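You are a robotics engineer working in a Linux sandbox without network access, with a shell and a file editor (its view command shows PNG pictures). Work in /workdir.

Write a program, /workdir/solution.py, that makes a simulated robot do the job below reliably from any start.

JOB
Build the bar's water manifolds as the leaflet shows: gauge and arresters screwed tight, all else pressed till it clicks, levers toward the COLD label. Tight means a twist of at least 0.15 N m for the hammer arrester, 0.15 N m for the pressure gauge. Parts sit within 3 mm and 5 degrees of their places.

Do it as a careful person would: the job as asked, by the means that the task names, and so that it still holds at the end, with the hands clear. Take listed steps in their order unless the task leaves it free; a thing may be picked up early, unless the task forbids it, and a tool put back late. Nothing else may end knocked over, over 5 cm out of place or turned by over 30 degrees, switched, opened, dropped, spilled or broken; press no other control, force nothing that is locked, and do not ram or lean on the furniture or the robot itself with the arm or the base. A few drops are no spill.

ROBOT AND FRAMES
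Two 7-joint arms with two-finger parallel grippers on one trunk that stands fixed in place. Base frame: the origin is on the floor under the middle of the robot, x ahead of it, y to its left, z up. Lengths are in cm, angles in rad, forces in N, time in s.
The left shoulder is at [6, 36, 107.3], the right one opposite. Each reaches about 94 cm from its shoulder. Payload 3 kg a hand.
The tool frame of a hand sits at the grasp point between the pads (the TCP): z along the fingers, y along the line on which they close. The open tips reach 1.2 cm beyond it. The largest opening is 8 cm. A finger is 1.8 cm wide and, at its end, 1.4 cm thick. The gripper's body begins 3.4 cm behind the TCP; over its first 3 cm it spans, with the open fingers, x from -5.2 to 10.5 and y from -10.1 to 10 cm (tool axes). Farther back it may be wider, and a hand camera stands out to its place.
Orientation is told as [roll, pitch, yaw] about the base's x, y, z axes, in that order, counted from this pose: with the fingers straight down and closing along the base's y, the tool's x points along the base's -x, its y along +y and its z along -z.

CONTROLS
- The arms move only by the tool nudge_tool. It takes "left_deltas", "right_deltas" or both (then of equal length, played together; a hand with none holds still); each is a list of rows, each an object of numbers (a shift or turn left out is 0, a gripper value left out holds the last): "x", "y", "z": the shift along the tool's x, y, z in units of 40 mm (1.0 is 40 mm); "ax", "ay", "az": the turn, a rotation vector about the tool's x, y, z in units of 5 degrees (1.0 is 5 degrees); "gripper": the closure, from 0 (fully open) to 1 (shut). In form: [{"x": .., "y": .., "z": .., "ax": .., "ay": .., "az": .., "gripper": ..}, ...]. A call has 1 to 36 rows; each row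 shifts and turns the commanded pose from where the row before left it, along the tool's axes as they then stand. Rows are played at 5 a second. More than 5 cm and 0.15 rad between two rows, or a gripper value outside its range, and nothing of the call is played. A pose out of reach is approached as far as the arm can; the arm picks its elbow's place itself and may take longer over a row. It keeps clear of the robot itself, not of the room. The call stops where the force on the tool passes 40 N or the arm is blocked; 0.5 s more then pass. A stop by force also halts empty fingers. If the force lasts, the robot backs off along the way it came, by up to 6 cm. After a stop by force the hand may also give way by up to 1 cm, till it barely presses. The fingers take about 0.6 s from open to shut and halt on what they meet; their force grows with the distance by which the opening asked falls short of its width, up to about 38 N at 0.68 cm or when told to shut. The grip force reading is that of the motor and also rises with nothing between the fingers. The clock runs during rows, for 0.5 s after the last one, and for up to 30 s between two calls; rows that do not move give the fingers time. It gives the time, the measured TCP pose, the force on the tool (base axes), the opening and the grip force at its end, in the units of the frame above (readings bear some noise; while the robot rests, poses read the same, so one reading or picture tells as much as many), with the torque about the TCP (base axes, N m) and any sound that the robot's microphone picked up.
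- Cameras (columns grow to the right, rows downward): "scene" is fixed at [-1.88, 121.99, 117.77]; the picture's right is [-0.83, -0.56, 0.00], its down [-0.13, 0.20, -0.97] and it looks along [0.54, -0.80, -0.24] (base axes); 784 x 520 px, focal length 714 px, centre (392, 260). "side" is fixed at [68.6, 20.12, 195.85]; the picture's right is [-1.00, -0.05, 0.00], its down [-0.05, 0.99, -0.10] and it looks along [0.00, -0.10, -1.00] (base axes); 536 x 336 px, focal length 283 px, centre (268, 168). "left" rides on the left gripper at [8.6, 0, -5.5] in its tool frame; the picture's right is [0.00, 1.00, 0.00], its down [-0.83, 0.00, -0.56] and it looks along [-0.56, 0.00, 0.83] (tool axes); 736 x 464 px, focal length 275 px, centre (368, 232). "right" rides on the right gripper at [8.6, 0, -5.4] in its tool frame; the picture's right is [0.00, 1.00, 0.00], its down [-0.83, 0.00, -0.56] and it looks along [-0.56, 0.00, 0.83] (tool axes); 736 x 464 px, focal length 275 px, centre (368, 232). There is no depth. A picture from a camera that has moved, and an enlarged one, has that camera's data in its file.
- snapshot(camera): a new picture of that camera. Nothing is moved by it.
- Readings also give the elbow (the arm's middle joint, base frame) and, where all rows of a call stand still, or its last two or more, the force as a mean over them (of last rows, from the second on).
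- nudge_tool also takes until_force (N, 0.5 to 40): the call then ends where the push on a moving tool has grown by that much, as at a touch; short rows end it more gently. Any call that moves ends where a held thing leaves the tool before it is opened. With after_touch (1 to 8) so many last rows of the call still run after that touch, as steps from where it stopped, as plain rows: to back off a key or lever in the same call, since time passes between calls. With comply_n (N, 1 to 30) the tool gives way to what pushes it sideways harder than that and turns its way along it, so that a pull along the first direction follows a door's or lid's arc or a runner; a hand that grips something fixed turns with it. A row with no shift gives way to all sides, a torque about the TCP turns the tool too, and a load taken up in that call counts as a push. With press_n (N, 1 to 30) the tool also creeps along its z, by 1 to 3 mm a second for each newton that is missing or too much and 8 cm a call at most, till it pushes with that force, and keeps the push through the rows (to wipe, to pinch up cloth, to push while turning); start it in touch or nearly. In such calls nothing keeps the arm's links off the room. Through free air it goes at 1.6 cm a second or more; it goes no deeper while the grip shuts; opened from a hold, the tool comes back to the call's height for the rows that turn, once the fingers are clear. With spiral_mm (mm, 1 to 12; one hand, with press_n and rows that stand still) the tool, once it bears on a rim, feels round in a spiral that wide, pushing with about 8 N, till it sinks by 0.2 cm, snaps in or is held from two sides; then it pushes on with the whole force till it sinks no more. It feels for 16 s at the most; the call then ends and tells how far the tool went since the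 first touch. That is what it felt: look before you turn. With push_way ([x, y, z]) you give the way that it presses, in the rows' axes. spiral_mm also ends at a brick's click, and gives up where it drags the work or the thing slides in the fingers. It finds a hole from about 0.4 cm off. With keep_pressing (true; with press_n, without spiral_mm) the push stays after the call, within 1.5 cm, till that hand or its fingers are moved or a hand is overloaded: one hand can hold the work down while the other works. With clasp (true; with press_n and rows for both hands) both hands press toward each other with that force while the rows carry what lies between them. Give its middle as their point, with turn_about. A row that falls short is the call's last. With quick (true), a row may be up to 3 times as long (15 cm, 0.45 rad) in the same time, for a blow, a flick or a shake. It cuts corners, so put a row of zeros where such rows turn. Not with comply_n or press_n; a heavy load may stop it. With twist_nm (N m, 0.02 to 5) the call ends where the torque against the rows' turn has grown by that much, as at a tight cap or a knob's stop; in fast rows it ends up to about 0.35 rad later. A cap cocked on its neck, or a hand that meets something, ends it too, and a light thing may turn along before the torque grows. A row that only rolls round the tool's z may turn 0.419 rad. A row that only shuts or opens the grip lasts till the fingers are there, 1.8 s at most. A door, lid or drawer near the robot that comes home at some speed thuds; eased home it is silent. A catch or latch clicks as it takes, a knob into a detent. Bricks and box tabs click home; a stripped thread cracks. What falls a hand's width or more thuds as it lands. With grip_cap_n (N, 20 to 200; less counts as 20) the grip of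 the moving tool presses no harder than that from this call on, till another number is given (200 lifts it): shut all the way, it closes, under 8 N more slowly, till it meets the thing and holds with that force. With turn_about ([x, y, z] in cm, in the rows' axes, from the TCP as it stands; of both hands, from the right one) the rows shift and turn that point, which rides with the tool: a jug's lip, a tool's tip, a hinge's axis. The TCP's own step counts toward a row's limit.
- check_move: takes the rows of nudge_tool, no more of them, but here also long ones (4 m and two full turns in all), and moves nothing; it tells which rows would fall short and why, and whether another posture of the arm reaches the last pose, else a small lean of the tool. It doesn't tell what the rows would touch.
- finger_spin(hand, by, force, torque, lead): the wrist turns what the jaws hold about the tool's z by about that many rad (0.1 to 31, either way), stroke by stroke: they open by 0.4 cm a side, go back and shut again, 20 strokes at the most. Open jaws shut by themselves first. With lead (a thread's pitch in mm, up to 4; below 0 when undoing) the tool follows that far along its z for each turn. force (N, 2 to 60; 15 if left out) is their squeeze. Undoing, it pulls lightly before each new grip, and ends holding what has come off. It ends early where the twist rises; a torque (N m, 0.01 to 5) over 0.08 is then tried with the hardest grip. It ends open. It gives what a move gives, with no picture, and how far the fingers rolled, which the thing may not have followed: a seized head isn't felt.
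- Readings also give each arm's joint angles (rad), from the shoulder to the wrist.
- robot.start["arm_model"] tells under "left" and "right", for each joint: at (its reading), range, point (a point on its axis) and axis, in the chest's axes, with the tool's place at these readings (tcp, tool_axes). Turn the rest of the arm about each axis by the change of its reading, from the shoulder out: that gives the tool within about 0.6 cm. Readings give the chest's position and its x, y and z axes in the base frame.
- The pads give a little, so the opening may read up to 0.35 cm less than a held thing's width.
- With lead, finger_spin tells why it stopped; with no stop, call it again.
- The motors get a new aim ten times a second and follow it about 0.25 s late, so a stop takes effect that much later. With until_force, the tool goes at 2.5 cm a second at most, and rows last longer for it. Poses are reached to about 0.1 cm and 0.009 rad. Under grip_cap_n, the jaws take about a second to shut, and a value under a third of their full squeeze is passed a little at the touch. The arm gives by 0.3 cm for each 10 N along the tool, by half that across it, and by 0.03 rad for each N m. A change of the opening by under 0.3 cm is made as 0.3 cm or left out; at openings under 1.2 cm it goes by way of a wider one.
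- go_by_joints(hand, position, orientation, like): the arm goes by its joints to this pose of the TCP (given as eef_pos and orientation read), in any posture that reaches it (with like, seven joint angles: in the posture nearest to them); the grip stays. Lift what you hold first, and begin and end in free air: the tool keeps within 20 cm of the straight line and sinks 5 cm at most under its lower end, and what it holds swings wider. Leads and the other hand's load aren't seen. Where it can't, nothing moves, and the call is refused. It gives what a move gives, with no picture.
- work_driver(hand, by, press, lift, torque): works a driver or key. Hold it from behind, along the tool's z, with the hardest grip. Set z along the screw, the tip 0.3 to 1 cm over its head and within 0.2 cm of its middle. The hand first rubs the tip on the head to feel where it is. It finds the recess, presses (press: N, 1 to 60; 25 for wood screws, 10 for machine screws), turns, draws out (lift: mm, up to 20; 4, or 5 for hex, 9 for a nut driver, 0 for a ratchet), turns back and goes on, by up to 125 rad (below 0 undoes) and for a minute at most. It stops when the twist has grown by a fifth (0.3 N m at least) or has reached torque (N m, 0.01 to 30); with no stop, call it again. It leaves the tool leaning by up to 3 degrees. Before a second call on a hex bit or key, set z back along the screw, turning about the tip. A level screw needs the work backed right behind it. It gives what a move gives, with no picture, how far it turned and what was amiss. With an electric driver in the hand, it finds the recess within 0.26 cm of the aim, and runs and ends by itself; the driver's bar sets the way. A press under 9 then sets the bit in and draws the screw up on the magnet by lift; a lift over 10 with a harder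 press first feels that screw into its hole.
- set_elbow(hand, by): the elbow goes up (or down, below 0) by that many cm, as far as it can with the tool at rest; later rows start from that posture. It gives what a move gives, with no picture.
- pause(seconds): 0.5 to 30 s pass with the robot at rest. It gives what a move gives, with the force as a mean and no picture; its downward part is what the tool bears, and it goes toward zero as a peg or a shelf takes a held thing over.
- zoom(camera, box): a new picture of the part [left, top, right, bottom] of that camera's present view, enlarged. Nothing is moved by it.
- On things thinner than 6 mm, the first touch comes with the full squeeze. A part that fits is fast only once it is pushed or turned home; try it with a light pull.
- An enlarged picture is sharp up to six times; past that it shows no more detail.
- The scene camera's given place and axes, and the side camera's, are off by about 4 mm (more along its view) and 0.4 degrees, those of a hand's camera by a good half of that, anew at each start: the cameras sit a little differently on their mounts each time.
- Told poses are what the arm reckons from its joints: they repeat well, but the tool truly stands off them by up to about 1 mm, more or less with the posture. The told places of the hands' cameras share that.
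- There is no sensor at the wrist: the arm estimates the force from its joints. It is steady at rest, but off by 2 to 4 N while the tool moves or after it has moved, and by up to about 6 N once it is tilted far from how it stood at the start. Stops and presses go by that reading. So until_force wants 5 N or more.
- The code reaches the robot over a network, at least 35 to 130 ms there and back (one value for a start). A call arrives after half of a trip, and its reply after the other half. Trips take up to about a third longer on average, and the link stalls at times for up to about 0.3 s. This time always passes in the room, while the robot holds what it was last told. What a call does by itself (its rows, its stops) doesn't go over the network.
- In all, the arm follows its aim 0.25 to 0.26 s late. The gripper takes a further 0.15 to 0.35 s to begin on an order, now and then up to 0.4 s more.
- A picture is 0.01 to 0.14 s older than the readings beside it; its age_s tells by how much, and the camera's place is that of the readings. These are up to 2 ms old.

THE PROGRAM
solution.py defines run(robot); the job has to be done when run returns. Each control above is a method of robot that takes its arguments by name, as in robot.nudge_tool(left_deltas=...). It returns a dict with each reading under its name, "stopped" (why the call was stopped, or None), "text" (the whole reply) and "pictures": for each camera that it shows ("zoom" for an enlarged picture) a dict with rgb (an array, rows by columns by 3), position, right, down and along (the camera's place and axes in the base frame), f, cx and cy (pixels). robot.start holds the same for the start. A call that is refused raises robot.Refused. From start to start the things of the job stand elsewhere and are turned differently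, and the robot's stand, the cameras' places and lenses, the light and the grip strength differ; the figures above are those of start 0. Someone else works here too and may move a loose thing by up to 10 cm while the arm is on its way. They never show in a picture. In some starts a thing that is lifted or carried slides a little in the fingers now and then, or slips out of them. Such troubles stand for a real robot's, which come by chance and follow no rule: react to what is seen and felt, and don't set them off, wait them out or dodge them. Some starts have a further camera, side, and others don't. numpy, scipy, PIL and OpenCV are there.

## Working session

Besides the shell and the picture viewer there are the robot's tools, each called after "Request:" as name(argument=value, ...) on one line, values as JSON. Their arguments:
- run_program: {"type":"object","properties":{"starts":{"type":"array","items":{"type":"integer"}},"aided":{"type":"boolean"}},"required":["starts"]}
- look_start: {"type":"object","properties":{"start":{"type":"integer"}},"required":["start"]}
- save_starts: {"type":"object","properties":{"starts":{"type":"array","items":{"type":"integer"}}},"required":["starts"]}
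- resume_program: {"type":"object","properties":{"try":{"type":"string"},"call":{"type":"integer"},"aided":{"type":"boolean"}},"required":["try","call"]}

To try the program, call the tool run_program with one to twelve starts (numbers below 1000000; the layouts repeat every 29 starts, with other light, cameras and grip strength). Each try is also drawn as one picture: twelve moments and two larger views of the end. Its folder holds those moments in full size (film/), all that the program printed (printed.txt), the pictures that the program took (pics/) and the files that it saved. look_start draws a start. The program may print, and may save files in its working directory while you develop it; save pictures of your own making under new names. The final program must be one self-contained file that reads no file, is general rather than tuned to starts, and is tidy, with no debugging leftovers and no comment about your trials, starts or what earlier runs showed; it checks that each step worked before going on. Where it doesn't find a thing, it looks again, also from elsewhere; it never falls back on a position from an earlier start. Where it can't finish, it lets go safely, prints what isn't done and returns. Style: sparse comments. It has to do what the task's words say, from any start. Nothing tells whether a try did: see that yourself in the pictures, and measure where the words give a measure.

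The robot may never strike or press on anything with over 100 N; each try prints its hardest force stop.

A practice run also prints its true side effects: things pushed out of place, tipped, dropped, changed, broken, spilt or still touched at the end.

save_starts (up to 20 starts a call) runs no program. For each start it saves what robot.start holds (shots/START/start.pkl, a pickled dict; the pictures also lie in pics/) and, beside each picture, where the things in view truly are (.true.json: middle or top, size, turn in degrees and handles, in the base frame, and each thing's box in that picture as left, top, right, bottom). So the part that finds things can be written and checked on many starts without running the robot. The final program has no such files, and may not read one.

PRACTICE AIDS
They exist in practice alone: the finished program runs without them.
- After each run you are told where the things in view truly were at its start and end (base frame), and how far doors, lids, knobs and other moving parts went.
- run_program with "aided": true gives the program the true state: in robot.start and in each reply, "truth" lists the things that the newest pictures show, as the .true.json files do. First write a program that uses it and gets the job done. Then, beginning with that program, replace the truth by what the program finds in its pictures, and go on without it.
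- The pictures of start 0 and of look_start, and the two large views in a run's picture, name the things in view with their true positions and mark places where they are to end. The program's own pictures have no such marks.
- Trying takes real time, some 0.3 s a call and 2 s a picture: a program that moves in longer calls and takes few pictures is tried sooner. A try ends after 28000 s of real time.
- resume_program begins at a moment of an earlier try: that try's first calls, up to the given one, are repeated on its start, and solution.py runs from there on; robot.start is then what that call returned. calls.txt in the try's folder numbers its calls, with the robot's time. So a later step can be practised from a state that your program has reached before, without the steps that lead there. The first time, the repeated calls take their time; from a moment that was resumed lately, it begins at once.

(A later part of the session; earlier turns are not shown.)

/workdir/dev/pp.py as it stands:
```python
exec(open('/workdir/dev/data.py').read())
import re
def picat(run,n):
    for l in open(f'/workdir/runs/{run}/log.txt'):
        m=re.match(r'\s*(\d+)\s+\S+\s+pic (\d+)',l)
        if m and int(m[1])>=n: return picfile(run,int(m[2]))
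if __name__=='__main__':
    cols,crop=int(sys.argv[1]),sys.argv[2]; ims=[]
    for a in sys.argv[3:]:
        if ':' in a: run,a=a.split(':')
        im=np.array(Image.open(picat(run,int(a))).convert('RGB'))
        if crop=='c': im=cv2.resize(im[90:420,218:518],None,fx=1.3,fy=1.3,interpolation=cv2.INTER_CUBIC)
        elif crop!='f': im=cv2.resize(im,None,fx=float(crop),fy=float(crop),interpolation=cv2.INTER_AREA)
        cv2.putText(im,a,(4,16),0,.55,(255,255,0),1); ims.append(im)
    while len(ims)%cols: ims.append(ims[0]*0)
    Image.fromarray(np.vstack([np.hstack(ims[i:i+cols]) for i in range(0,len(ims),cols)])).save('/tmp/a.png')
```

Request:
run_program(starts=[14,21,22,38,0,3,8,12], aided=true)

```text
start 14: the program ran to its end; ended at 304 s after 120 calls; force stops 0; side effects: none; picture: runs/026_start14/film.png
truly, at the start (base frame, cm): manifold board middle [70.0, 5.0, 75.3], turned -90.0 degrees; hot manifold middle [86.2, 39.4, 75.8], turned 134.0 degrees; hot valve middle [85.1, 18.3, 75.1], turned 178.0 degrees; pipe stub middle [75.6, -20.2, 79.0], turned -105.0 degrees; hot valve middle [59.5, 51.6, 75.1], turned 96.0 degrees; pipe stub middle [68.2, -24.5, 79.0], turned -105.0 degrees; hot valve middle [65.4, 28.1, 75.1], turned -141.0 degrees; pipe stub middle [72.4, -31.8, 79.0], turned -105.0 degrees; hammer arrester middle [92.8, -29.7, 75.3], turned -97.0 degrees; cold manifold middle [53.0, 23.4, 77.3], turned 104.0 degrees; cold valve middle [85.2, 8.8, 75.1], turned 179.0 degrees; pipe stub middle [69.8, -18.7, 79.0], turned -105.0 degrees; cold valve middle [69.0, 54.1, 75.1], turned 140.0 degrees; pipe stub middle [74.0, -26.0, 79.0], turned -105.0 degrees; cold valve middle [69.6, 34.3, 75.1], turned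 -73.0 degrees; pipe stub middle [66.7, -30.3, 79.0], turned -105.0 degrees
truly, at the end (base frame, cm): manifold board middle [70.0, 5.1, 75.3], turned -90.0 degrees; hot manifold middle [86.2, 39.4, 75.8], turned 134.0 degrees; hot valve middle [53.6, -4.2, 75.1], turned -150.0 degrees; pipe stub middle [75.6, -20.2, 79.0], turned -105.0 degrees; hot valve middle [59.5, 51.6, 75.1], turned 96.0 degrees; pipe stub middle [68.2, -24.5, 79.0], turned -105.0 degrees; hot valve middle [65.4, 28.1, 75.1], turned -141.0 degrees; pipe stub middle [72.4, -31.8, 79.0], turned -105.0 degrees; hammer arrester middle [92.8, -29.7, 75.3], turned -97.0 degrees; cold manifold middle [66.0, 5.1, 79.1], turned -90.0 degrees; cold valve middle [60.2, 40.2, 75.1], turned 75.0 degrees; pipe stub middle [69.8, -18.7, 79.0], turned -105.0 degrees; cold valve middle [69.0, 54.1, 75.1], turned 140.0 degrees; pipe stub middle [74.0, -26.0, 79.0], turned -105.0 degrees; cold valve middle [69.6, 34.3, 75.1], turned -73.0 degrees; pipe stub middle [66.7, -30.3, 79.0], turned -105.0 degrees
37: the fingers did not close on the arrester as they should
96: the cold manifold has to go the other way round
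117: it found no way there; nothing moved
117: Not fitted: 2 x arrester, 1 x gauge, 3 x cold valve, 3 x cold stub, 1 x hot manifold, 3 x hot valve, 3 x hot stub
calls 117 clock 304 real 319 cpu 31

start 21: the program ran to its end; ended at 1439 s after 561 calls; force stops 3, the hardest at 61 N; side effects: none; picture: runs/026_start21/film.png
truly, at the start (base frame, cm): manifold board middle [71.6, 10.1, 75.3], turned -89.0 degrees; hot manifold middle [85.8, 13.4, 75.8], turned 91.0 degrees; hot valve middle [57.8, 32.4, 75.1], turned -99.0 degrees; pipe stub middle [80.5, -18.2, 79.0], turned -88.0 degrees; hot valve middle [63.1, 40.5, 75.2], turned -160.0 degrees; pipe stub middle [74.7, -24.4, 79.0], turned -88.0 degrees; hot valve middle [68.9, 53.9, 75.1], turned 171.0 degrees; pipe stub middle [80.9, -30.2, 79.0], turned -88.0 degrees; hammer arrester middle [62.7, -11.9, 75.3], turned 10.0 degrees; cold manifold middle [54.4, 7.9, 77.3], turned 101.0 degrees; cold valve middle [87.2, 44.7, 75.1], turned 79.0 degrees; pipe stub middle [74.5, -18.4, 79.0], turned -88.0 degrees; cold valve middle [68.6, 39.4, 75.2], turned -28.0 degrees; pipe stub middle [80.7, -24.2, 79.0], turned -88.0 degrees; cold valve middle [60.4, 50.4, 75.1], turned -54.0 degrees; pipe stub middle [74.9, -30.4, 79.0], turned -88.0 degrees
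truly, at the end (base frame, cm): manifold board middle [57.8, 8.5, 75.3], turned -81.0 degrees; hot manifold middle [62.2, 5.9, 79.1], turned -81.0 degrees; hot valve middle [61.1, 9.0, 83.4], turned -83.0 degrees; pipe stub middle [61.8, 9.1, 88.6], turned -97.0 degrees; hot valve middle [60.3, 14.4, 83.4], turned -80.0 degrees; pipe stub middle [60.9, 14.5, 88.6], turned -81.0 degrees; hot valve middle [62.0, 3.5, 83.4], turned -81.0 degrees; pipe stub middle [62.6, 3.6, 88.6], turned -81.0 degrees; hammer arrester middle [63.6, -3.0, 84.5], turned -45.0 degrees; cold manifold middle [53.8, 7.9, 79.1], turned -81.0 degrees; cold valve middle [54.1, 2.3, 83.4], turned -81.0 degrees; pipe stub middle [54.7, 2.5, 88.6], turned -82.0 degrees; cold valve middle [52.4, 13.2, 83.4], turned -80.0 degrees; pipe stub middle [53.9, 7.9, 88.6], turned -81.0 degrees; cold valve middle [53.2, 7.8, 83.4], turned -80.0 degrees; pipe stub middle [53.1, 13.3, 88.6], turned -81.0 degrees
62: the cold manifold has to go the other way round
154: the gauge sits askew in the fingers
224: the arrester sits askew in the fingers
374: the cold valve did not click, but it holds fast
559: Both manifolds are built.
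calls 559 clock 1439 real 1361 cpu 57

start 22: the program ran to its end; ended at 219 s after 99 calls; force stops 0; side effects: none; picture: runs/026_start22/film.png
truly, at the start (base frame, cm): manifold board middle [65.9, 3.2, 75.3], turned -91.0 degrees; hot manifold middle [91.0, 42.0, 75.8], turned 130.0 degrees; hot valve middle [54.1, 44.8, 75.1], turned 66.0 degrees; pipe stub middle [75.8, -23.9, 79.0], turned -87.0 degrees; hot valve middle [47.4, 26.2, 75.1], turned -58.0 degrees; pipe stub middle [70.1, -30.2, 79.0], turned -87.0 degrees; hot valve middle [86.6, 25.5, 75.1], turned 28.0 degrees; pipe stub middle [76.4, -35.9, 79.0], turned -87.0 degrees; hammer arrester middle [92.8, -19.6, 75.3], turned 147.0 degrees; cold manifold middle [53.5, 5.0, 77.3], turned -90.0 degrees; cold valve middle [47.4, 11.8, 75.1], turned 1.0 degrees; pipe stub middle [69.8, -24.2, 79.0], turned -87.0 degrees; cold valve middle [56.3, 28.8, 75.1], turned -175.0 degrees; pipe stub middle [76.1, -29.9, 79.0], turned -87.0 degrees; cold valve middle [65.6, 42.2, 75.1], turned -36.0 degrees; pipe stub middle [70.4, -36.2, 79.0], turned -87.0 degrees
truly, at the end (base frame, cm): manifold board middle [66.1, 3.2, 75.3], turned -92.0 degrees; hot manifold middle [97.6, 41.4, 75.8], turned 129.0 degrees; hot valve middle [54.1, 44.8, 75.1], turned 66.0 degrees; pipe stub middle [75.8, -23.9, 79.0], turned -87.0 degrees; hot valve middle [47.4, 26.2, 75.1], turned -59.0 degrees; pipe stub middle [70.1, -30.2, 79.0], turned -87.0 degrees; hot valve middle [86.6, 25.5, 75.1], turned 28.0 degrees; pipe stub middle [76.4, -35.9, 79.0], turned -87.0 degrees; hammer arrester middle [66.1, -46.0, 78.1], turned -30.0 degrees; cold manifold middle [62.1, 3.3, 79.1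], turned -92.0 degrees; cold valve middle [47.4, 11.8, 75.1], turned 1.0 degrees; pipe stub middle [69.8, -24.2, 79.0], turned -87.0 degrees; cold valve middle [56.3, 28.8, 75.1], turned -175.0 degrees; pipe stub middle [76.1, -29.9, 79.0], turned -87.0 degrees; cold valve middle [65.6, 42.2, 75.1], turned -36.0 degrees; pipe stub middle [70.4, -36.2, 79.0], turned -87.0 degrees
33: the hot manifold has been moved
54: the cold manifold slipped out of the left hand
89: no way to go on with cold manifold or hot manifold
91: no way to go on with cold manifold or hot manifold
93: no way to go on with cold manifold or hot manifold
97: Not fitted: 2 x arrester, 1 x gauge, 3 x cold valve, 3 x cold stub, 1 x hot manifold, 3 x hot valve, 3 x hot stub
calls 97 clock 219 real 221 cpu 31

start 38: the program ran to its end; ended at 1750 s after 630 calls; force stops 0; side effects: none; picture: runs/026_start38/film.png
truly, at the start (base frame, cm): manifold board middle [70.0, 5.0, 75.3], turned -90.0 degrees; hot manifold middle [93.3, 44.2, 75.8], turned -47.0 degrees; hot valve middle [67.6, 54.9, 75.1], turned -171.0 degrees; pipe stub middle [78.5, -24.2, 79.0], turned -53.0 degrees; hot valve middle [62.1, 42.4, 75.1], turned 81.0 degrees; pipe stub middle [77.4, -32.6, 79.0], turned -53.0 degrees; hot valve middle [47.6, 12.9, 75.1], turned 102.0 degrees; pipe stub middle [85.8, -33.7, 79.0], turned -53.0 degrees; hammer arrester middle [86.7, -5.5, 75.3], turned -86.0 degrees; cold manifold middle [51.9, -7.5, 77.3], turned 69.0 degrees; cold valve middle [86.6, 9.3, 75.1], turned 142.0 degrees; pipe stub middle [73.8, -27.8, 79.0], turned -53.0 degrees; cold valve middle [55.6, 50.5, 75.1], turned -135.0 degrees; pipe stub middle [82.2, -28.9, 79.0], turned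 -53.0 degrees; cold valve middle [75.8, 30.5, 75.1], turned -156.0 degrees; pipe stub middle [81.0, -37.3, 79.0], turned -53.0 degrees
truly, at the end (base frame, cm): manifold board middle [70.0, 5.0, 75.3], turned -90.0 degrees; hot manifold middle [93.3, 44.2, 75.8], turned -47.0 degrees; hot valve middle [67.6, 54.9, 75.1], turned -171.0 degrees; pipe stub middle [78.5, -24.2, 79.0], turned -53.0 degrees; hot valve middle [62.1, 42.4, 75.1], turned 81.0 degrees; pipe stub middle [77.4, -32.6, 79.0], turned -53.0 degrees; hot valve middle [47.6, 12.9, 75.1], turned 102.0 degrees; pipe stub middle [85.8, -33.7, 79.0], turned -53.0 degrees; hammer arrester middle [56.0, -25.9, 78.1], turned 20.0 degrees; cold manifold middle [51.9, -7.5, 77.3], turned 69.0 degrees; cold valve middle [74.4, 17.6, 76.9], turned -77.0 degrees; pipe stub middle [73.8, -27.8, 79.0], turned -53.0 degrees; cold valve middle [55.6, 50.5, 75.1], turned -135.0 degrees; pipe stub middle [82.2, -28.9, 79.0], turned -53.0 degrees; cold valve middle [75.8, 30.5, 75.1], turned -156.0 degrees; pipe stub middle [81.0, -37.3, 79.0], turned -53.0 degrees
53: the cold valve slipped out of the left hand
84: the cold valve is nowhere to be seen
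112: the cold valve is nowhere to be seen
140: the cold valve is nowhere to be seen
168: the cold valve is nowhere to be seen
196: the cold valve is nowhere to be seen
224: the cold valve is nowhere to be seen
252: the cold valve is nowhere to be seen
282: the cold valve is nowhere to be seen
310: the cold valve is nowhere to be seen
338: the cold valve is nowhere to be seen
366: the cold valve is nowhere to be seen
396: the cold valve is nowhere to be seen
628: Not fitted: 2 x arrester, 1 x gauge, 1 x cold manifold, 3 x cold valve, 3 x cold stub, 1 x hot manifold, 3 x hot valve, 3 x hot stub
calls 628 clock 1750 real 1221 cpu 146

start 0: the program ran to its end; ended at 1660 s after 609 calls; force stops 0; side effects: wm hot can on the floor; picture: runs/026_start0/film.png
truly, at the start (base frame, cm): manifold board middle [78.4, 3.1, 75.3], turned -87.0 degrees; hot manifold middle [94.2, 37.9, 75.8], turned -3.0 degrees; hot valve middle [60.2, 33.0, 75.1], turned -156.0 degrees; pipe stub middle [80.7, -23.9, 79.0], turned -115.0 degrees; hot valve middle [71.8, 28.6, 75.1], turned 70.0 degrees; pipe stub middle [72.7, -26.8, 79.0], turned -115.0 degrees; hot valve middle [80.0, 29.0, 75.1], turned -178.0 degrees; pipe stub middle [75.6, -34.8, 79.0], turned -115.0 degrees; hammer arrester middle [62.7, -17.4, 75.3], turned -77.0 degrees; cold manifold middle [61.9, 9.1, 77.3], turned 97.0 degrees; cold valve middle [79.7, 60.0, 75.1], turned -48.0 degrees; pipe stub middle [75.3, -21.4, 79.0], turned -115.0 degrees; cold valve middle [65.3, 43.4, 75.1], turned -98.0 degrees; pipe stub middle [78.1, -29.4, 79.0], turned -115.0 degrees; cold valve middle [90.1, 50.1, 75.1], turned 59.0 degrees; pipe stub middle [70.2, -32.2, 79.0], turned -115.0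 degrees
truly, at the end (base frame, cm): manifold board middle [64.9, 3.4, 75.3], turned -83.0 degrees; hot manifold middle [69.3, 0.7, 79.1], turned -83.0 degrees; hot valve middle [60.2, 33.0, 75.1], turned -156.0 degrees; pipe stub middle [80.7, -23.9, 79.0], turned -115.0 degrees; hot valve middle [71.8, 28.6, 75.1], turned 70.0 degrees; pipe stub middle [72.7, -26.8, 79.0], turned -115.0 degrees; hot valve middle [80.0, 29.0, 75.1], turned -178.0 degrees; pipe stub middle [75.6, -34.8, 79.0], turned -115.0 degrees; hammer arrester middle [60.9, -35.9, 1.3], turned -93.0 degrees; cold manifold middle [61.0, 2.9, 79.1], turned -83.0 degrees; cold valve middle [79.7, 60.0, 75.1], turned -48.0 degrees; pipe stub middle [75.3, -21.4, 79.0], turned -115.0 degrees; cold valve middle [65.3, 43.4, 75.1], turned -98.0 degrees; pipe stub middle [78.1, -29.4, 79.0], turned -115.0 degrees; cold valve middle [90.1, 50.1, 75.1], turned 59.0 degrees; pipe stub middle [70.2, -32.2, 79.0], turned -115.0 degrees
45: the cold manifold has to go the other way round
137: the gauge slipped out of the right hand
174: the arrester has been moved
195: the arrester slipped out of the right hand
218: the arrester is nowhere to be seen
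241: the arrester is nowhere to be seen
263: the arrester is nowhere to be seen
287: the arrester is nowhere to be seen
309: the arrester is nowhere to be seen
332: the arrester is nowhere to be seen
354: the arrester is nowhere to be seen
378: the arrester is nowhere to be seen
400: the arrester is nowhere to be seen
607: Not fitted: 1 x arrester, 3 x cold valve, 3 x cold stub, 3 x hot valve, 3 x hot stub
calls 607 clock 1659 real 1311 cpu 139

start 3: the program ran to its end; ended at 1701 s after 593 calls; force stops 0; side effects: none; picture: runs/026_start3/film.png
truly, at the start (base frame, cm): manifold board middle [70.5, -5.7, 75.3], turned -88.0 degrees; hot manifold middle [86.0, 33.5, 75.8], turned -54.0 degrees; hot valve middle [85.8, -7.2, 75.1], turned 20.0 degrees; pipe stub middle [82.5, -33.4, 79.0], turned -70.0 degrees; hot valve middle [49.5, -6.6, 75.1], turned -41.0 degrees; pipe stub middle [78.9, -41.0, 79.0], turned -70.0 degrees; hot valve middle [61.4, 26.3, 75.1], turned 27.0 degrees; pipe stub middle [86.5, -44.7, 79.0], turned -70.0 degrees; hammer arrester middle [64.4, -34.3, 75.3], turned -49.0 degrees; cold manifold middle [56.3, -6.5, 77.3], turned -89.0 degrees; cold valve middle [50.9, 24.7, 75.1], turned 160.0 degrees; pipe stub middle [76.8, -35.4, 79.0], turned -70.0 degrees; cold valve middle [60.5, 17.5, 75.1], turned 81.0 degrees; pipe stub middle [84.5, -39.0, 79.0], turned -70.0 degrees; cold valve middle [53.6, 37.8, 75.1], turned 78.0 degrees; pipe stub middle [80.9, -46.7, 79.0], turned -70.0 degrees
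truly, at the end (base frame, cm): manifold board middle [70.5, -5.7, 75.3], turned -88.0 degrees; hot manifold middle [86.0, 33.5, 75.8], turned -54.0 degrees; hot valve middle [74.1, -11.6, 77.3], turned -19.0 degrees; pipe stub middle [82.5, -33.4, 79.0], turned -70.0 degrees; hot valve middle [49.5, -6.6, 75.1], turned -41.0 degrees; pipe stub middle [78.9, -41.0, 79.0], turned -70.0 degrees; hot valve middle [61.4, 26.3, 75.1], turned 27.0 degrees; pipe stub middle [86.5, -44.7, 79.0], turned -70.0 degrees; hammer arrester middle [64.4, -34.3, 75.3], turned -49.0 degrees; cold manifold middle [56.3, -6.5, 77.3], turned -89.0 degrees; cold valve middle [50.9, 24.7, 75.1], turned 160.0 degrees; pipe stub middle [76.8, -35.4, 79.0], turned -70.0 degrees; cold valve middle [60.5, 17.5, 75.1], turned 81.0 degrees; pipe stub middle [84.5, -39.0, 79.0], turned -70.0 degrees; cold valve middle [53.6, 37.8, 75.1], turned 78.0 degrees; pipe stub middle [80.9, -46.7, 79.0], turned -70.0 degrees
39: the hot valve slipped out of the right hand
68: the hot valve is nowhere to be seen
94: the hot valve is nowhere to be seen
121: the hot valve is nowhere to be seen
148: the hot valve is nowhere to be seen
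177: the hot valve is nowhere to be seen
204: the hot valve is nowhere to be seen
231: the hot valve is nowhere to be seen
259: the hot valve is nowhere to be seen
286: the hot valve is nowhere to be seen
313: the hot valve is nowhere to be seen
340: the hot valve is nowhere to be seen
369: the hot valve is nowhere to be seen
591: Not fitted: 2 x arrester, 1 x gauge, 1 x cold manifold, 3 x cold valve, 3 x cold stub, 1 x hot manifold, 3 x hot valve, 3 x hot stub
calls 591 clock 1700 real 1195 cpu 140

start 8: the program ran to its end; ended at 1264 s after 455 calls; force stops 2, the hardest at 49 N; side effects: none; picture: runs/026_start8/film.png
truly, at the start (base frame, cm): manifold board middle [73.2, 14.9, 75.3], turned -86.0 degrees; hot manifold middle [65.5, 58.3, 75.8], turned 95.0 degrees; hot valve middle [90.7, 44.0, 75.1], turned 48.0 degrees; pipe stub middle [87.6, -15.7, 79.0], turned -115.0 degrees; hot valve middle [80.3, 52.1, 75.1], turned 17.0 degrees; pipe stub middle [79.7, -18.6, 79.0], turned -115.0 degrees; hot valve middle [54.4, 52.5, 75.1], turned -62.0 degrees; pipe stub middle [82.6, -26.6, 79.0], turned -115.0 degrees; hammer arrester middle [60.0, -1.0, 75.3], turned 90.0 degrees; cold manifold middle [51.7, 9.8, 77.3], turned -81.0 degrees; cold valve middle [55.7, 67.5, 75.1], turned 64.0 degrees; pipe stub middle [82.2, -13.1, 79.0], turned -115.0 degrees; cold valve middle [75.1, 42.3, 75.1], turned -136.0 degrees; pipe stub middle [85.1, -21.1, 79.0], turned -115.0 degrees; cold valve middle [52.2, 44.9, 75.1], turned -90.0 degrees; pipe stub middle [77.2, -24.1, 79.0], turned -115.0 degrees
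truly, at the end (base frame, cm): manifold board middle [53.6, 13.5, 75.3], turned -80.0 degrees; hot manifold middle [58.1, 11.0, 79.1], turned -80.0 degrees; hot valve middle [57.9, 8.7, 83.4], turned -79.0 degrees; pipe stub middle [56.7, 19.7, 88.6], turned -111.0 degrees; hot valve middle [57.0, 14.1, 83.4], turned -78.0 degrees; pipe stub middle [57.6, 14.2, 88.6], turned -110.0 degrees; hot valve middle [56.0, 19.5, 83.4], turned -78.0 degrees; pipe stub middle [58.6, 8.8, 88.6], turned -110.0 degrees; hammer arrester middle [51.8, 0.8, 84.5], turned 81.0 degrees; cold manifold middle [49.7, 12.8, 79.1], turned -80.0 degrees; cold valve middle [48.1, 18.1, 83.4], turned -82.0 degrees; pipe stub middle [50.7, 7.4, 88.6], turned -110.0 degrees; cold valve middle [49.1, 12.7, 83.4], turned -79.0 degrees; pipe stub middle [49.7, 12.9, 88.6], turned -110.0 degrees; cold valve middle [50.0, 7.3, 83.4], turned -78.0 degrees; pipe stub middle [48.7, 18.3, 88.6], turned -110.0 degrees
72: the arrester has been moved
453: Both manifolds are built.
calls 453 clock 1264 real 1164 cpu 49

start 12: the program ran to its end; ended at 1279 s after 456 calls; force stops 0; side effects: none; picture: runs/026_start12/film.png
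truly, at the start (base frame, cm): manifold board middle [69.0, -2.3, 75.3], turned -89.0 degrees; hot manifold middle [83.0, 9.2, 75.8], turned -90.0 degrees; hot valve middle [72.5, 24.7, 75.1], turned -18.0 degrees; pipe stub middle [78.0, -25.4, 79.0], turned -83.0 degrees; hot valve middle [61.3, 25.7, 75.1], turned -55.0 degrees; pipe stub middle [72.9, -32.2, 79.0], turned -83.0 degrees; hot valve middle [85.4, 38.9, 75.1], turned 36.0 degrees; pipe stub middle [79.6, -37.3, 79.0], turned -83.0 degrees; hammer arrester middle [61.3, -34.3, 75.3], turned 64.0 degrees; cold manifold middle [52.8, 2.3, 77.3], turned -92.0 degrees; cold valve middle [47.6, 21.0, 75.1], turned -91.0 degrees; pipe stub middle [72.1, -26.2, 79.0], turned -83.0 degrees; cold valve middle [62.3, 47.6, 75.1], turned -131.0 degrees; pipe stub middle [78.8, -31.4, 79.0], turned -83.0 degrees; cold valve middle [57.5, 33.1, 75.1], turned -86.0 degrees; pipe stub middle [73.6, -38.1, 79.0], turned -83.0 degrees
truly, at the end (base frame, cm): manifold board middle [68.9, -3.4, 75.3], turned -89.0 degrees; hot manifold middle [73.0, -6.6, 79.1], turned -89.0 degrees; hot valve middle [72.3, -3.3, 83.4], turned -91.0 degrees; pipe stub middle [73.1, -8.8, 88.6], turned -89.0 degrees; hot valve middle [72.2, 2.2, 83.4], turned -89.0 degrees; pipe stub middle [73.0, -3.3, 88.6], turned -89.0 degrees; hot valve middle [72.5, -8.8, 83.4], turned -90.0 degrees; pipe stub middle [72.9, 2.2, 88.6], turned -89.0 degrees; hammer arrester middle [73.2, -15.5, 84.5], turned -31.0 degrees; cold manifold middle [64.9, -3.5, 79.1], turned -89.0 degrees; cold valve middle [64.2, 2.0, 83.4], turned -90.0 degrees; pipe stub middle [65.1, -9.0, 88.6], turned -89.0 degrees; cold valve middle [64.3, -3.5, 83.4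], turned -88.0 degrees; pipe stub middle [64.9, -3.5, 88.6], turned -89.0 degrees; cold valve middle [64.5, -9.0, 83.4], turned -87.0 degrees; pipe stub middle [64.8, 2.0, 88.6], turned -89.0 degrees
454: Both manifolds are built.
calls 454 clock 1279 real 1230 cpu 52
```

```bash
cd /workdir; cat dev/lg.py; python dev/lg.py 026_start0 172 197 all | cut -c1-170 | grep -v "pic "; echo; python dev/lg.py 026_start38 44 54 all | cut -c1-150 | grep -v "pic "; echo; python dev/lg.py 026_start3 30 40 all | cut -c1-150 | grep -v "pic \|find"; python dev/pp.py 2 0.8 026_start38:54 57 026_start3:40 43
```

```text
import sys,re
run=sys.argv[1]; a,b=(int(sys.argv[2]),int(sys.argv[3])) if len(sys.argv)>3 else (0,9999); mode=sys.argv[4] if len(sys.argv)>4 else 'all'
for l in open(f'/workdir/runs/{run}/log.txt'):
    try: n=int(l[:5])
    except ValueError: print(l.rstrip()); continue
    if not a<=n<=b or 'ADVANCE' in l: continue
    l=re.sub(r'\s+',' ',l[12:].strip()).replace('[ ','[').replace('nudge_ ','').replace("stopped in row","row").replace("the force on the tool changed by as much as was asked; the commanded pose now lies on the row'","touch").replace("'until_force'","uf")
    l=re.sub(r' q$','',l); l=re.sub(r"\((left|right) hand\)","",l)
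    raw=bool(re.match(r'([lr] \d+|finger|go_by|pause|set_el)',l))
    if mode=='key' and (raw or l.startswith('pic')): continue
    if mode=='moves' and not re.match('MOVE|!!|DRAG|screwed|pressed False',l): continue
    print(n,l[:230])
172 r 3 [73.83, -46.9, 82.54] F [0.9, -0.4, -2.6] w 4.0
172 MOVE right arrester [74.11 -46.06 78.12] -> [62.33 -9.06 80.31] lean 0>0 skew 0 cost 0.0
173 r 15 [74.15, -46.07, 85.62] F [0.2, 2.7, 1.6] w 8.0 q [0.01 0.7 -0.18 1.63 0.16 0.83 0.81]
174 locate arrester [0.92] [73.8 -47.4 78.12] moved [-0.31 -1.34 0. ] 0.0 TRUE [-9.8 3.2 -2.8] tilt 90/0
174 !! the arrester has been moved
174 MOVE right arrester [73.8 -47.4 78.12] -> [70.27 -8.05 80.29] lean 0>0 skew 0 cost 0.0
175 r 25 [73.93, -47.28, 85.57] F [0.0, 1.9, 0.8] w 8.0 q [-0.45 0.72 0.34 1.63 -0.3 0.85 -1.83]
176 locate arrester [0.84] [73.72 -47.23 78.12] moved [-0.08 0.17 0. ] 0.0 TRUE [-9.72 3.03 -2.8 ] tilt 90/0
177 r 4 [73.76, -47.43, 84.66] F [1.2, 1.1, 1.5] w 4.0
178 r 9 {uf: 9} [73.71, -47.33, 80.68] F [-0.3, 1.4, 1.4] w 4.0 q [-0.44 0.8 0.32 1.63 -0.33 0.76 -1.81]
179 r 1 [73.72, -47.33, 80.66] F [-0.3, 1.3, 1.6] w 2.53
180 r 4 [73.79, -47.36, 84.14] F [-0.1, 0.9, -1.1] w 2.53
181 r 16 [70.24, -8.02, 89.55] F [0.1, 1.6, -1.5] w 2.53 q [0.05 0.72 0.45 1.55 -0.36 0.96 -1.35]
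182 in hand 0.83x90 0.74x95 0.49x100 0.66x99 [0.03 0.06 -0.01] [-0.21 0.01 -0.64] TRUE [-6.14 -36.3 -11.74] tilt 90/1
182 locate board [1.15] [64.51 3.66 76.28] moved [0.07 0.16 0. ] 0.2 TRUE [0.08 -0.2 0.15] tilt 0/0
183 r 4 {uf: 10} [70.38, -8.03, 88.74] F [1.5, 2.6, -0.7] w 2.53
184 r 13 {uf: 6} [70.36, -8.08, 87.76] F [1.8, 2.8, 2.5] w 2.53 q [0.05 0.74 0.44 1.56 -0.37 0.92 -1.33] STOP row 8 : touchs line, as far along as t
184 lower: height 0.88
184 entered: height 0.88 off [-0. -0.23]
185 finger r 0 {'by': 31, 'force': 25, 'torque': 0.3, 'lead': 1.75} [70.41, -8.12, 87.11] F [-0.6, 1.3, 0.1] w 3.93 q {'fingers rolled': 19.373, 'strokes': 7}
186 finger r 0 {'by': 31, 'force': 25, 'torque': 0.3, 'lead': 1.75} [70.3, -8.15, 86.93] F [0.1, 1.8, 0.3] w 3.93 q {'fingers rolled': 5.445, 'strokes': 5} STOP the twist
186 screwed height 0.05
187 r 1 [70.32, -8.17, 86.93] F [0.2, 1.4, -0.7] w 5.43
188 r 3 [70.31, -8.17, 90.92] F [-1.0, 2.3, -1.9] w 5.43
188 MOVE right arrester [64.02 -44.17 75.28] -> [66. -42. 74.] lean 36>54 skew 0 cost 3.0
189 r 19 [63.99, -46.6, 80.58] F [-0.2, 0.8, -0.6] w 8.0 q [-0.24 0.65 -0.09 1.86 0.79 1.02 0.69]
190 locate arrester [1.34] [63.9 -44.28 75.28] moved [-0.13 -0.11 0. ] 0.1 TRUE [0.1 0.06 0.02] tilt 90/90
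191 r 4 [64.03, -46.81, 79.78] F [1.5, 0.7, 0.4] w 4.0
192 r 9 {uf: 9} [63.95, -46.82, 75.75] F [2.8, 0.7, 2.0] w 4.0 q [-0.25 0.76 -0.08 1.81 0.81 0.98 0.65]
193 r 1 [63.95, -46.82, 75.76] F [3.3, 0.6, 1.7] w 2.49
194 r 4 [63.93, -46.78, 79.15] F [0.7, 0.0, -2.2] w 2.48
195 r 33 [66.04, -42.9, 83.73] F [0.6, 0.3, -2.1] w 0.0 q [-0.61 0.93 0.41 1.42 0.3 1.5 -2.05] STOP row 29 : the held thing left the tool; the commanded pose is now the m
195 !! the arrester slipped out of the right hand
196 r 1 [66.04, -42.89, 83.73] F [0.7, 1.1, -1.5] w 1.5 q HEARD thud
197 r 3 [65.97, -42.85, 87.77] F [1.2, 1.9, -2.7] w 1.5

44 r 1 [56.49, -25.77, 78.73] F [-0.4, -0.4, 0.4] w 4.0
45 r 3 [56.52, -25.75, 82.73] F [-0.3, 0.1, 0.0] w 4.0
45 MOVE left cold valve [87. 9.02 75.18] -> [57.87 29.77 75.25] lean 40>40 skew 0 cost 11.1
46 r 32 [36.03, -66.13, 108.03] F [-0.9, 0.3, 0.3] w 8.01 q [-0.06 -0.48 -0.66 2.43 -0.32 1.12 -0.52]
47 l 35 [87.27, 8.92, 80.64] F [-0.4, -1.3, 0.8] w 8.01 q [0.01 1.25 0.46 1.12 -0.26 0.21 -3.54]
48 locate cold valve [1.22] [87.03 9.03 75.18] moved [0.03 0. 0. ] 0.6 TRUE [-0.16 0.06 0. ] tilt 90/90
49 l 4 [87.16, 8.85, 79.64] F [0.7, -0.8, -0.2] w 7.59
50 l 9 {uf: 9} [87.11, 8.81, 75.68] F [0.6, -0.9, 0.6] w 7.59 q [-0.03 1.42 0.56 1. -0.46 0.21 -3.48]
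51 l 1 [87.12, 8.82, 75.68] F [1.1, -0.3, 0.2] w 6.1
52 l 4 [87.14, 8.85, 79.2] F [1.6, -2.5, 0.0] w 6.1
53 l 36 [71.28, 20.05, 87.65] F [-0.5, -1.8, 1.1] w 0.0 q [-0.23 0.63 0.44 1.83 0.44 0.64 -1.41] HEARD thud STOP row 25 : the held thing left the tool
53 !! the cold valve slipped out of the left hand
54 l 1 [71.26, 20.04, 87.62] F [0.6, -1.7, 0.4] w 1.51

30 l 18 [66.15, -8.3, 89.33] F [-0.1, 0.2, -0.1] w 8.0 q [0.79 0.83 -0.22 1.3 0.19 1.03 1.07]
31 mounts [(array([0.23, -0.16, 0.14]), array([0.02, -0.22, -0.14])), (array([-0.03, -0.11, 0.15]), array([0.1 , 0.02, -0.04]))]
31 MOVE right hot valve [85.47 -7.27 75.18] -> [58. -60.27 75.25] lean 30>30 skew 0 cost 9.2
32 l 22 [35.75, 65.99, 108.08] F [0.4, 0.4, -1.3] w 8.0 q [0.23 -0.65 -0.9 2.42 -0.53 1.21 -0.35]
33 r 33 [85.14, -7.34, 80.71] F [-0.7, -0.3, -0.1] w 8.0 q [2.86 -1.57 -1.9 1.07 -1.69 0.82 -2.57]
34 locate hot valve [1.28] [85.5 -7.33 75.18] moved [0.03 -0.06 0. ] 0.4 TRUE [-0.02 0.01 0. ] tilt 90/90
35 r 4 [85.07, -7.46, 79.6] F [-0.5, 0.6, 0.1] w 7.6
36 r 9 {uf: 9} [85.04, -7.55, 76.78] F [-0.2, 0.8, 1.0] w 7.6 q [2.86 -1.73 -1.77 1.02 -1.87 0.85 -2.6 ]
37 r 1 [85.04, -7.55, 76.79] F [-0.2, 0.6, 1.1] w 6.08
38 r 4 [85.0, -7.58, 80.23] F [-1.4, -0.3, -1.9] w 6.08
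39 r 36 [80.33, -16.62, 87.57] F [-1.2, 0.1, 0.9] w 0.0 q [2.46 -1.45 -1.79 1.52 -1.6 0.92 -1.72] HEARD thud STOP row 11 : the held thing left the too
39 !! the hot valve slipped out of the right hand
40 r 1 [80.33, -16.62, 87.57] F [-1.3, -0.3, 0.8] w 1.5
```

View /tmp/a.png

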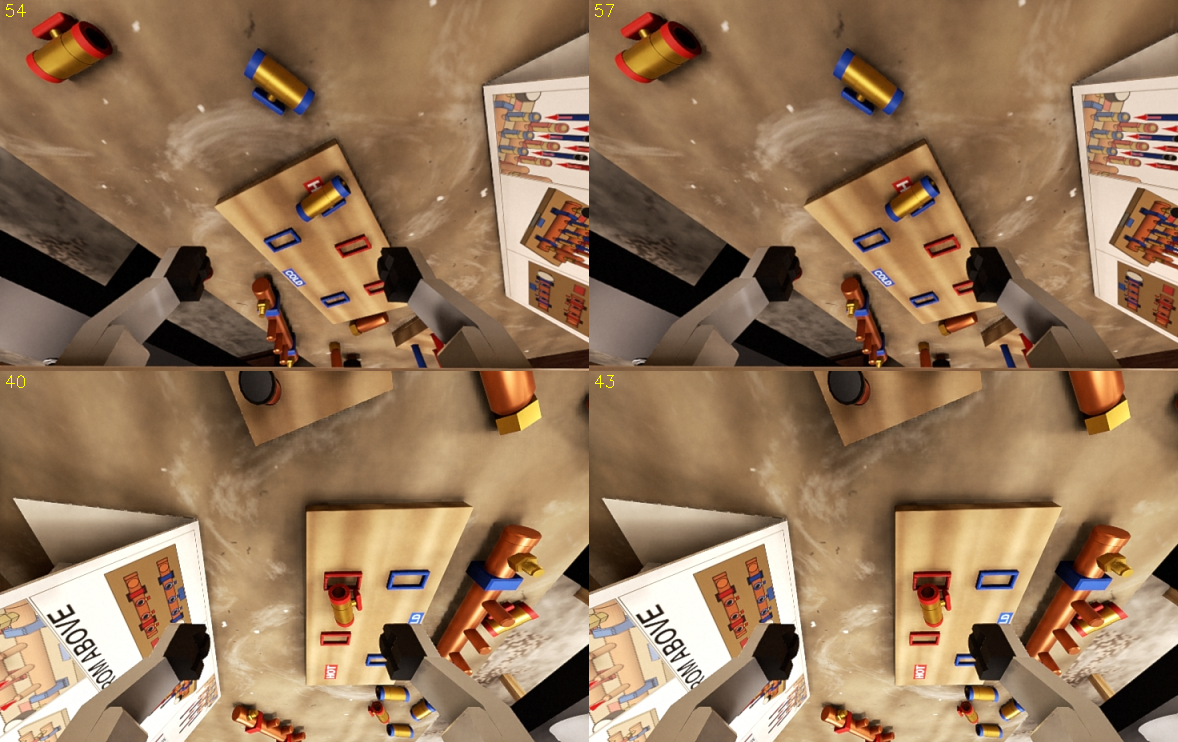

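```bash
cd /workdir; ls; wc -l src/*.py; ls dev; cat dev/build.sh
```

```text
dev
pics
runs
shots
solution.py
src
start0
  130 src/a_geo.py
   46 src/b_arm.py
  158 src/c_fit.py
   91 src/d_parts.py
  212 src/e_find.py
   87 src/f_robot.py
  387 src/g_plan.py
  219 src/h_rig.py
  326 src/i_job.py
 1656 total
__pycache__
area0.npy
area1.npy
area10.npy
area11.npy
area12.npy
area13.npy
area14.npy
area15.npy
area16.npy
area17.npy
area18.npy
area19.npy
area2.npy
area20.npy
area21.npy
area22.npy
area23.npy
area24.npy
area25.npy
area26.npy
area27.npy
area28.npy
area3.npy
area4.npy
area5.npy
area6.npy
area7.npy
area8.npy
area9.npy
base0.py
build.sh
data.py
ent.py
ex.py
exp12.py
found0.pkl
found1.pkl
found10.pkl
found11.pkl
found12.pkl
found13.pkl
found14.pkl
found15.pkl
found16.pkl
found17.pkl
found18.pkl
found19.pkl
found2.pkl
found20.pkl
found21.pkl
found22.pkl
found23.pkl
found24.pkl
found25.pkl
found26.pkl
found27.pkl
found28.pkl
found3.pkl
found4.pkl
found5.pkl
found6.pkl
found7.pkl
found8.pkl
found9.pkl
harvest.py
lg.py
lib.py
mont.py
ov.py
pic.py
pp.py
shape.py
sub.py
suffix.py
t_find.py
t_meas.py
t_plan.py
t_sim.py
t_take.py
top.py
why.py
#!/bin/bash
cd /workdir
python - "$1" <<'PY'
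import glob,sys
s='\n\n'.join(open(f).read() for f in sorted(glob.glob('src/*.py')))
if sys.argv[1]!='final': s+=open('dev/suffix.py').read()
open('solution.py','w').write(s); compile(s,'solution.py','exec')
print(len(s.split('\n')),'lines')
PY
```

```bash
cd /workdir; cat src/a_geo.py src/b_arm.py
```

```text
from collections import namedtuple
from copy import copy
from functools import lru_cache
from itertools import islice, product

import cv2
import numpy as np
from scipy import ndimage
from scipy.spatial.transform import Rotation

X, Y, Z = np.eye(3)
DOWN = np.diag([-1.0, 1.0, -1.0])
DEG = np.pi / 180


def unit(v):
    return v / np.linalg.norm(v, axis=-1, keepdims=True)


def rot(v):
    return cv2.Rodrigues(np.asarray(v, float))[0]


def rotvec(R):
    return Rotation.from_matrix(R).as_rotvec()


def pose(p=(0, 0, 0), R=None):
    T = np.eye(4)
    T[:3, 3] = p
    if R is not None:
        T[:3, :3] = R
    return T


def turn(v):
    return pose(R=rot(v))


def flat(x, y, z, yaw):
    return pose((x, y, z), rot(Z * yaw))


def inv(T):
    return pose(-T[:3, :3].T @ T[:3, 3], T[:3, :3].T)


def apply(T, P):
    return np.asarray(P, float) @ T[:3, :3].T + T[:3, 3]


def apply_each(poses, P):
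    return P @ poses[:, :3, :3].transpose(0, 2, 1) + poses[:, None, :3, 3]


def shifted(T, v):
    return pose(T[:3, 3] + v, T[:3, :3])


def nudged(T, x):
    """T shifted by x[:3] and turned about its own origin by x[3:], both in the parent's axes."""
    return pose(T[:3, 3] + x[:3], rot(x[3:6]) @ T[:3, :3])


def gap(A, B):
    return np.linalg.norm(A[:3, 3] - B[:3, 3]), np.linalg.norm(rotvec(A[:3, :3].T @ B[:3, :3]))


def between(A, B, s):
    return nudged(A, s * np.r_[B[:3, 3] - A[:3, 3], rotvec(B[:3, :3] @ A[:3, :3].T)])


def wrap(a):
    return (a + np.pi) % (2 * np.pi) - np.pi


def heading(v):
    return np.arctan2(v[1], v[0])


class Solid:
    """A convex solid lofted through rings of points."""

    def __init__(self, rings, paint, at=np.eye(4)):
        self.rings = rings = apply(at, np.array(rings, float))
        m, k = rings.shape[:2]
        self.paint, self.v = paint, rings.reshape(-1, 3)
        self.centre = self.v.mean(0)
        self.radius = np.linalg.norm(self.v - self.centre, axis=1).max()
        i, j = np.divmod(np.arange((m - 1) * k), k)
        nxt = i * k + (j + 1) % k
        corners = np.vstack([np.c_[i * k + j, nxt, nxt + k], [0, k // 3, 2 * k // 3],
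                             np.array([0, k // 3, 2 * k // 3]) + (m - 1) * k])
        a, b, c = self.v[corners.T]
        n = unit(np.cross(b - a, c - a))
        self.n = n * np.sign(((a - self.centre) * n).sum(1))[:, None]
        self.d = (self.n * a).sum(1)
        along = np.c_[i * k + j, i * k + j + k, i * k + j, i * k + (j - 1) % k]
        i, j = np.divmod(np.arange(m * k), k)
        sides = (m - 1) * k
        around = np.c_[i * k + j, i * k + (j + 1) % k, np.where(i == 0, sides, (i - 1) * k + j),
                       np.where(i == m - 1, sides + 1, i * k + j)]
        self.edges = np.vstack([along, around])
        self.sharp = np.r_[np.full(len(along), k <= 8), np.ones(len(around), bool)]

    def hit(self, origin, rays):
        out = np.full(len(rays), np.inf)
        to = self.centre - origin
        near = np.flatnonzero(to @ to - (rays @ to) ** 2 < self.radius ** 2)
        if len(near):
            slope = rays[near] @ self.n.T
            t = (self.d - self.n @ origin) / np.where(slope == 0, 1e-12, slope)
            enter = np.where(slope < 0, t, -np.inf).max(1)
            leave = np.where(slope >= 0, t, np.inf).min(1)
            out[near] = np.where((enter < leave) & (enter > 0), enter, np.inf)
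        return out


def lathe(profile, paint, at=np.eye(4), sides=32):
    a = np.arange(sides) * 2 * np.pi / sides
    return Solid([np.c_[r * np.cos(a), r * np.sin(a), np.full(sides, z)] for r, z in profile], paint, at)


def block(profile, paint, at=np.eye(4)):
    return Solid([[(x, y, z), (-x, y, z), (-x, -y, z), (x, -y, z)] for x, y, z in profile], paint, at)


def box(lo, hi, paint):
    (x, y, z), mid = (np.array(hi) - lo) / 2, (np.array(hi) + lo) / 2
    return block([(x, y, -z), (x, y, z)], paint, pose(mid))
LIMITS = np.array([[-2.862, 2.862], [-1.728, 1.728], [-2.862, 2.862], [0.105, 3.037], [-2.862, 2.862],
                   [-0.576, 3.124], [-3.648, 2.077]])
UPPER, FORE, HAND = np.array([8.25, 0, 31.6]), np.array([-8.25, 0, 38.4]), np.array([-8.8, 0, 20.7])
ROLLS = np.arange(LIMITS[6, 0] + 0.15, LIMITS[6, 1] - 0.15, 0.05)


def dot(a, b):
    return (a * b).sum(-1)


def postures(tools, shoulder, side):
    """The best posture for each tool pose: its cost (inf if out of reach), joints, and ball centres along the arm."""
    mirror = np.array([1, -side, 1.0])
    R = tools[:, :3, :3] * mirror * mirror[:, None]
    c, s = np.cos(ROLLS)[:, None], np.sin(ROLLS)[:, None]
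    x, y, z3 = R[:, None, :, 0], R[:, None, :, 1], R[:, None, :, 2]
    x3, y3 = c * x - s * y, s * x + c * y
    wrist = ((tools[:, :3, 3] - shoulder) * mirror)[:, None] - HAND[0] * x3 - HAND[2] * z3
    d = np.linalg.norm(wrist, axis=-1)
    a, b = np.linalg.norm(UPPER), np.linalg.norm(FORE)
    bend = np.arccos(np.clip((d * d - a * a - b * b) / (2 * a * b), -1, 1))
    q4 = bend + np.arctan2(UPPER[0], UPPER[2]) - np.arctan2(FORE[0], FORE[2])
    along = (FORE[2] + UPPER[0] * np.sin(q4) + UPPER[2] * np.cos(q4)) / d
    u = wrist / d[..., None]
    ux, uz = dot(u, x3), dot(u, z3)
    ratio = along / np.hypot(ux, uz)
    q6 = wrap(np.arctan2(-ux, uz) - np.arccos(np.clip(ratio, -1, 1)))
    z2 = np.cos(q6)[..., None] * z3 - np.sin(q6)[..., None] * x3
    y2 = unit(np.cross(u, z2) + 1e-9)
    x2 = np.cross(y2, z2)
    q5 = np.arctan2(-dot(y3, x2), dot(y3, y2))
    c, s = np.cos(q4)[..., None], np.sin(q4)[..., None]
    x1, z1 = c * x2 + s * z2, c * z2 - s * x2
    flip = np.where(z1[..., 0] - x1[..., 2] < 0, -1, 1)
    q1, q2 = np.arctan2(flip * z1[..., 1], flip * z1[..., 0]), flip * np.arccos(np.clip(z1[..., 2], -1, 1))
    q3 = np.arctan2(flip * y2[..., 2], -flip * x1[..., 2])
    q = np.stack([q1, q2, q3, q4, q5, q6, ROLLS + 0 * q1], -1)
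    room = np.minimum(q - LIMITS[:, 0], LIMITS[:, 1] - q)
    cost = (np.maximum(0, 0.45 - room) ** 2).sum(-1) * 12 + 2.5 * y2[..., 2] ** 2 + 0.3 * q5 ** 2
    cost = cost + 0.25 * np.maximum(0, d - 67.5) ** 2
    cost[(room.min(-1) < 0.08) | (d > 71.3) | (np.abs(ratio) > 1) | (x2[..., 2] > 0.3)] = np.inf
    i = np.arange(len(tools)), cost.argmin(1)
    wrist, z2, y3, x3, z3 = wrist[i], z2[i], y3[i], x3[i], z3[:, 0]
    balls = [wrist + k * y3 for k in (-7, 0, 7)] + [wrist - 12 * z2 + k * y3 for k in (-5, 5)]
    balls += [wrist - k * z2 for k in (22, 30, 38)] + [wrist + HAND[0] * x3 + k * z3 for k in (-3, 3)]
    return cost[i], q[i], np.stack(balls, 1) * mirror + shoulder
```

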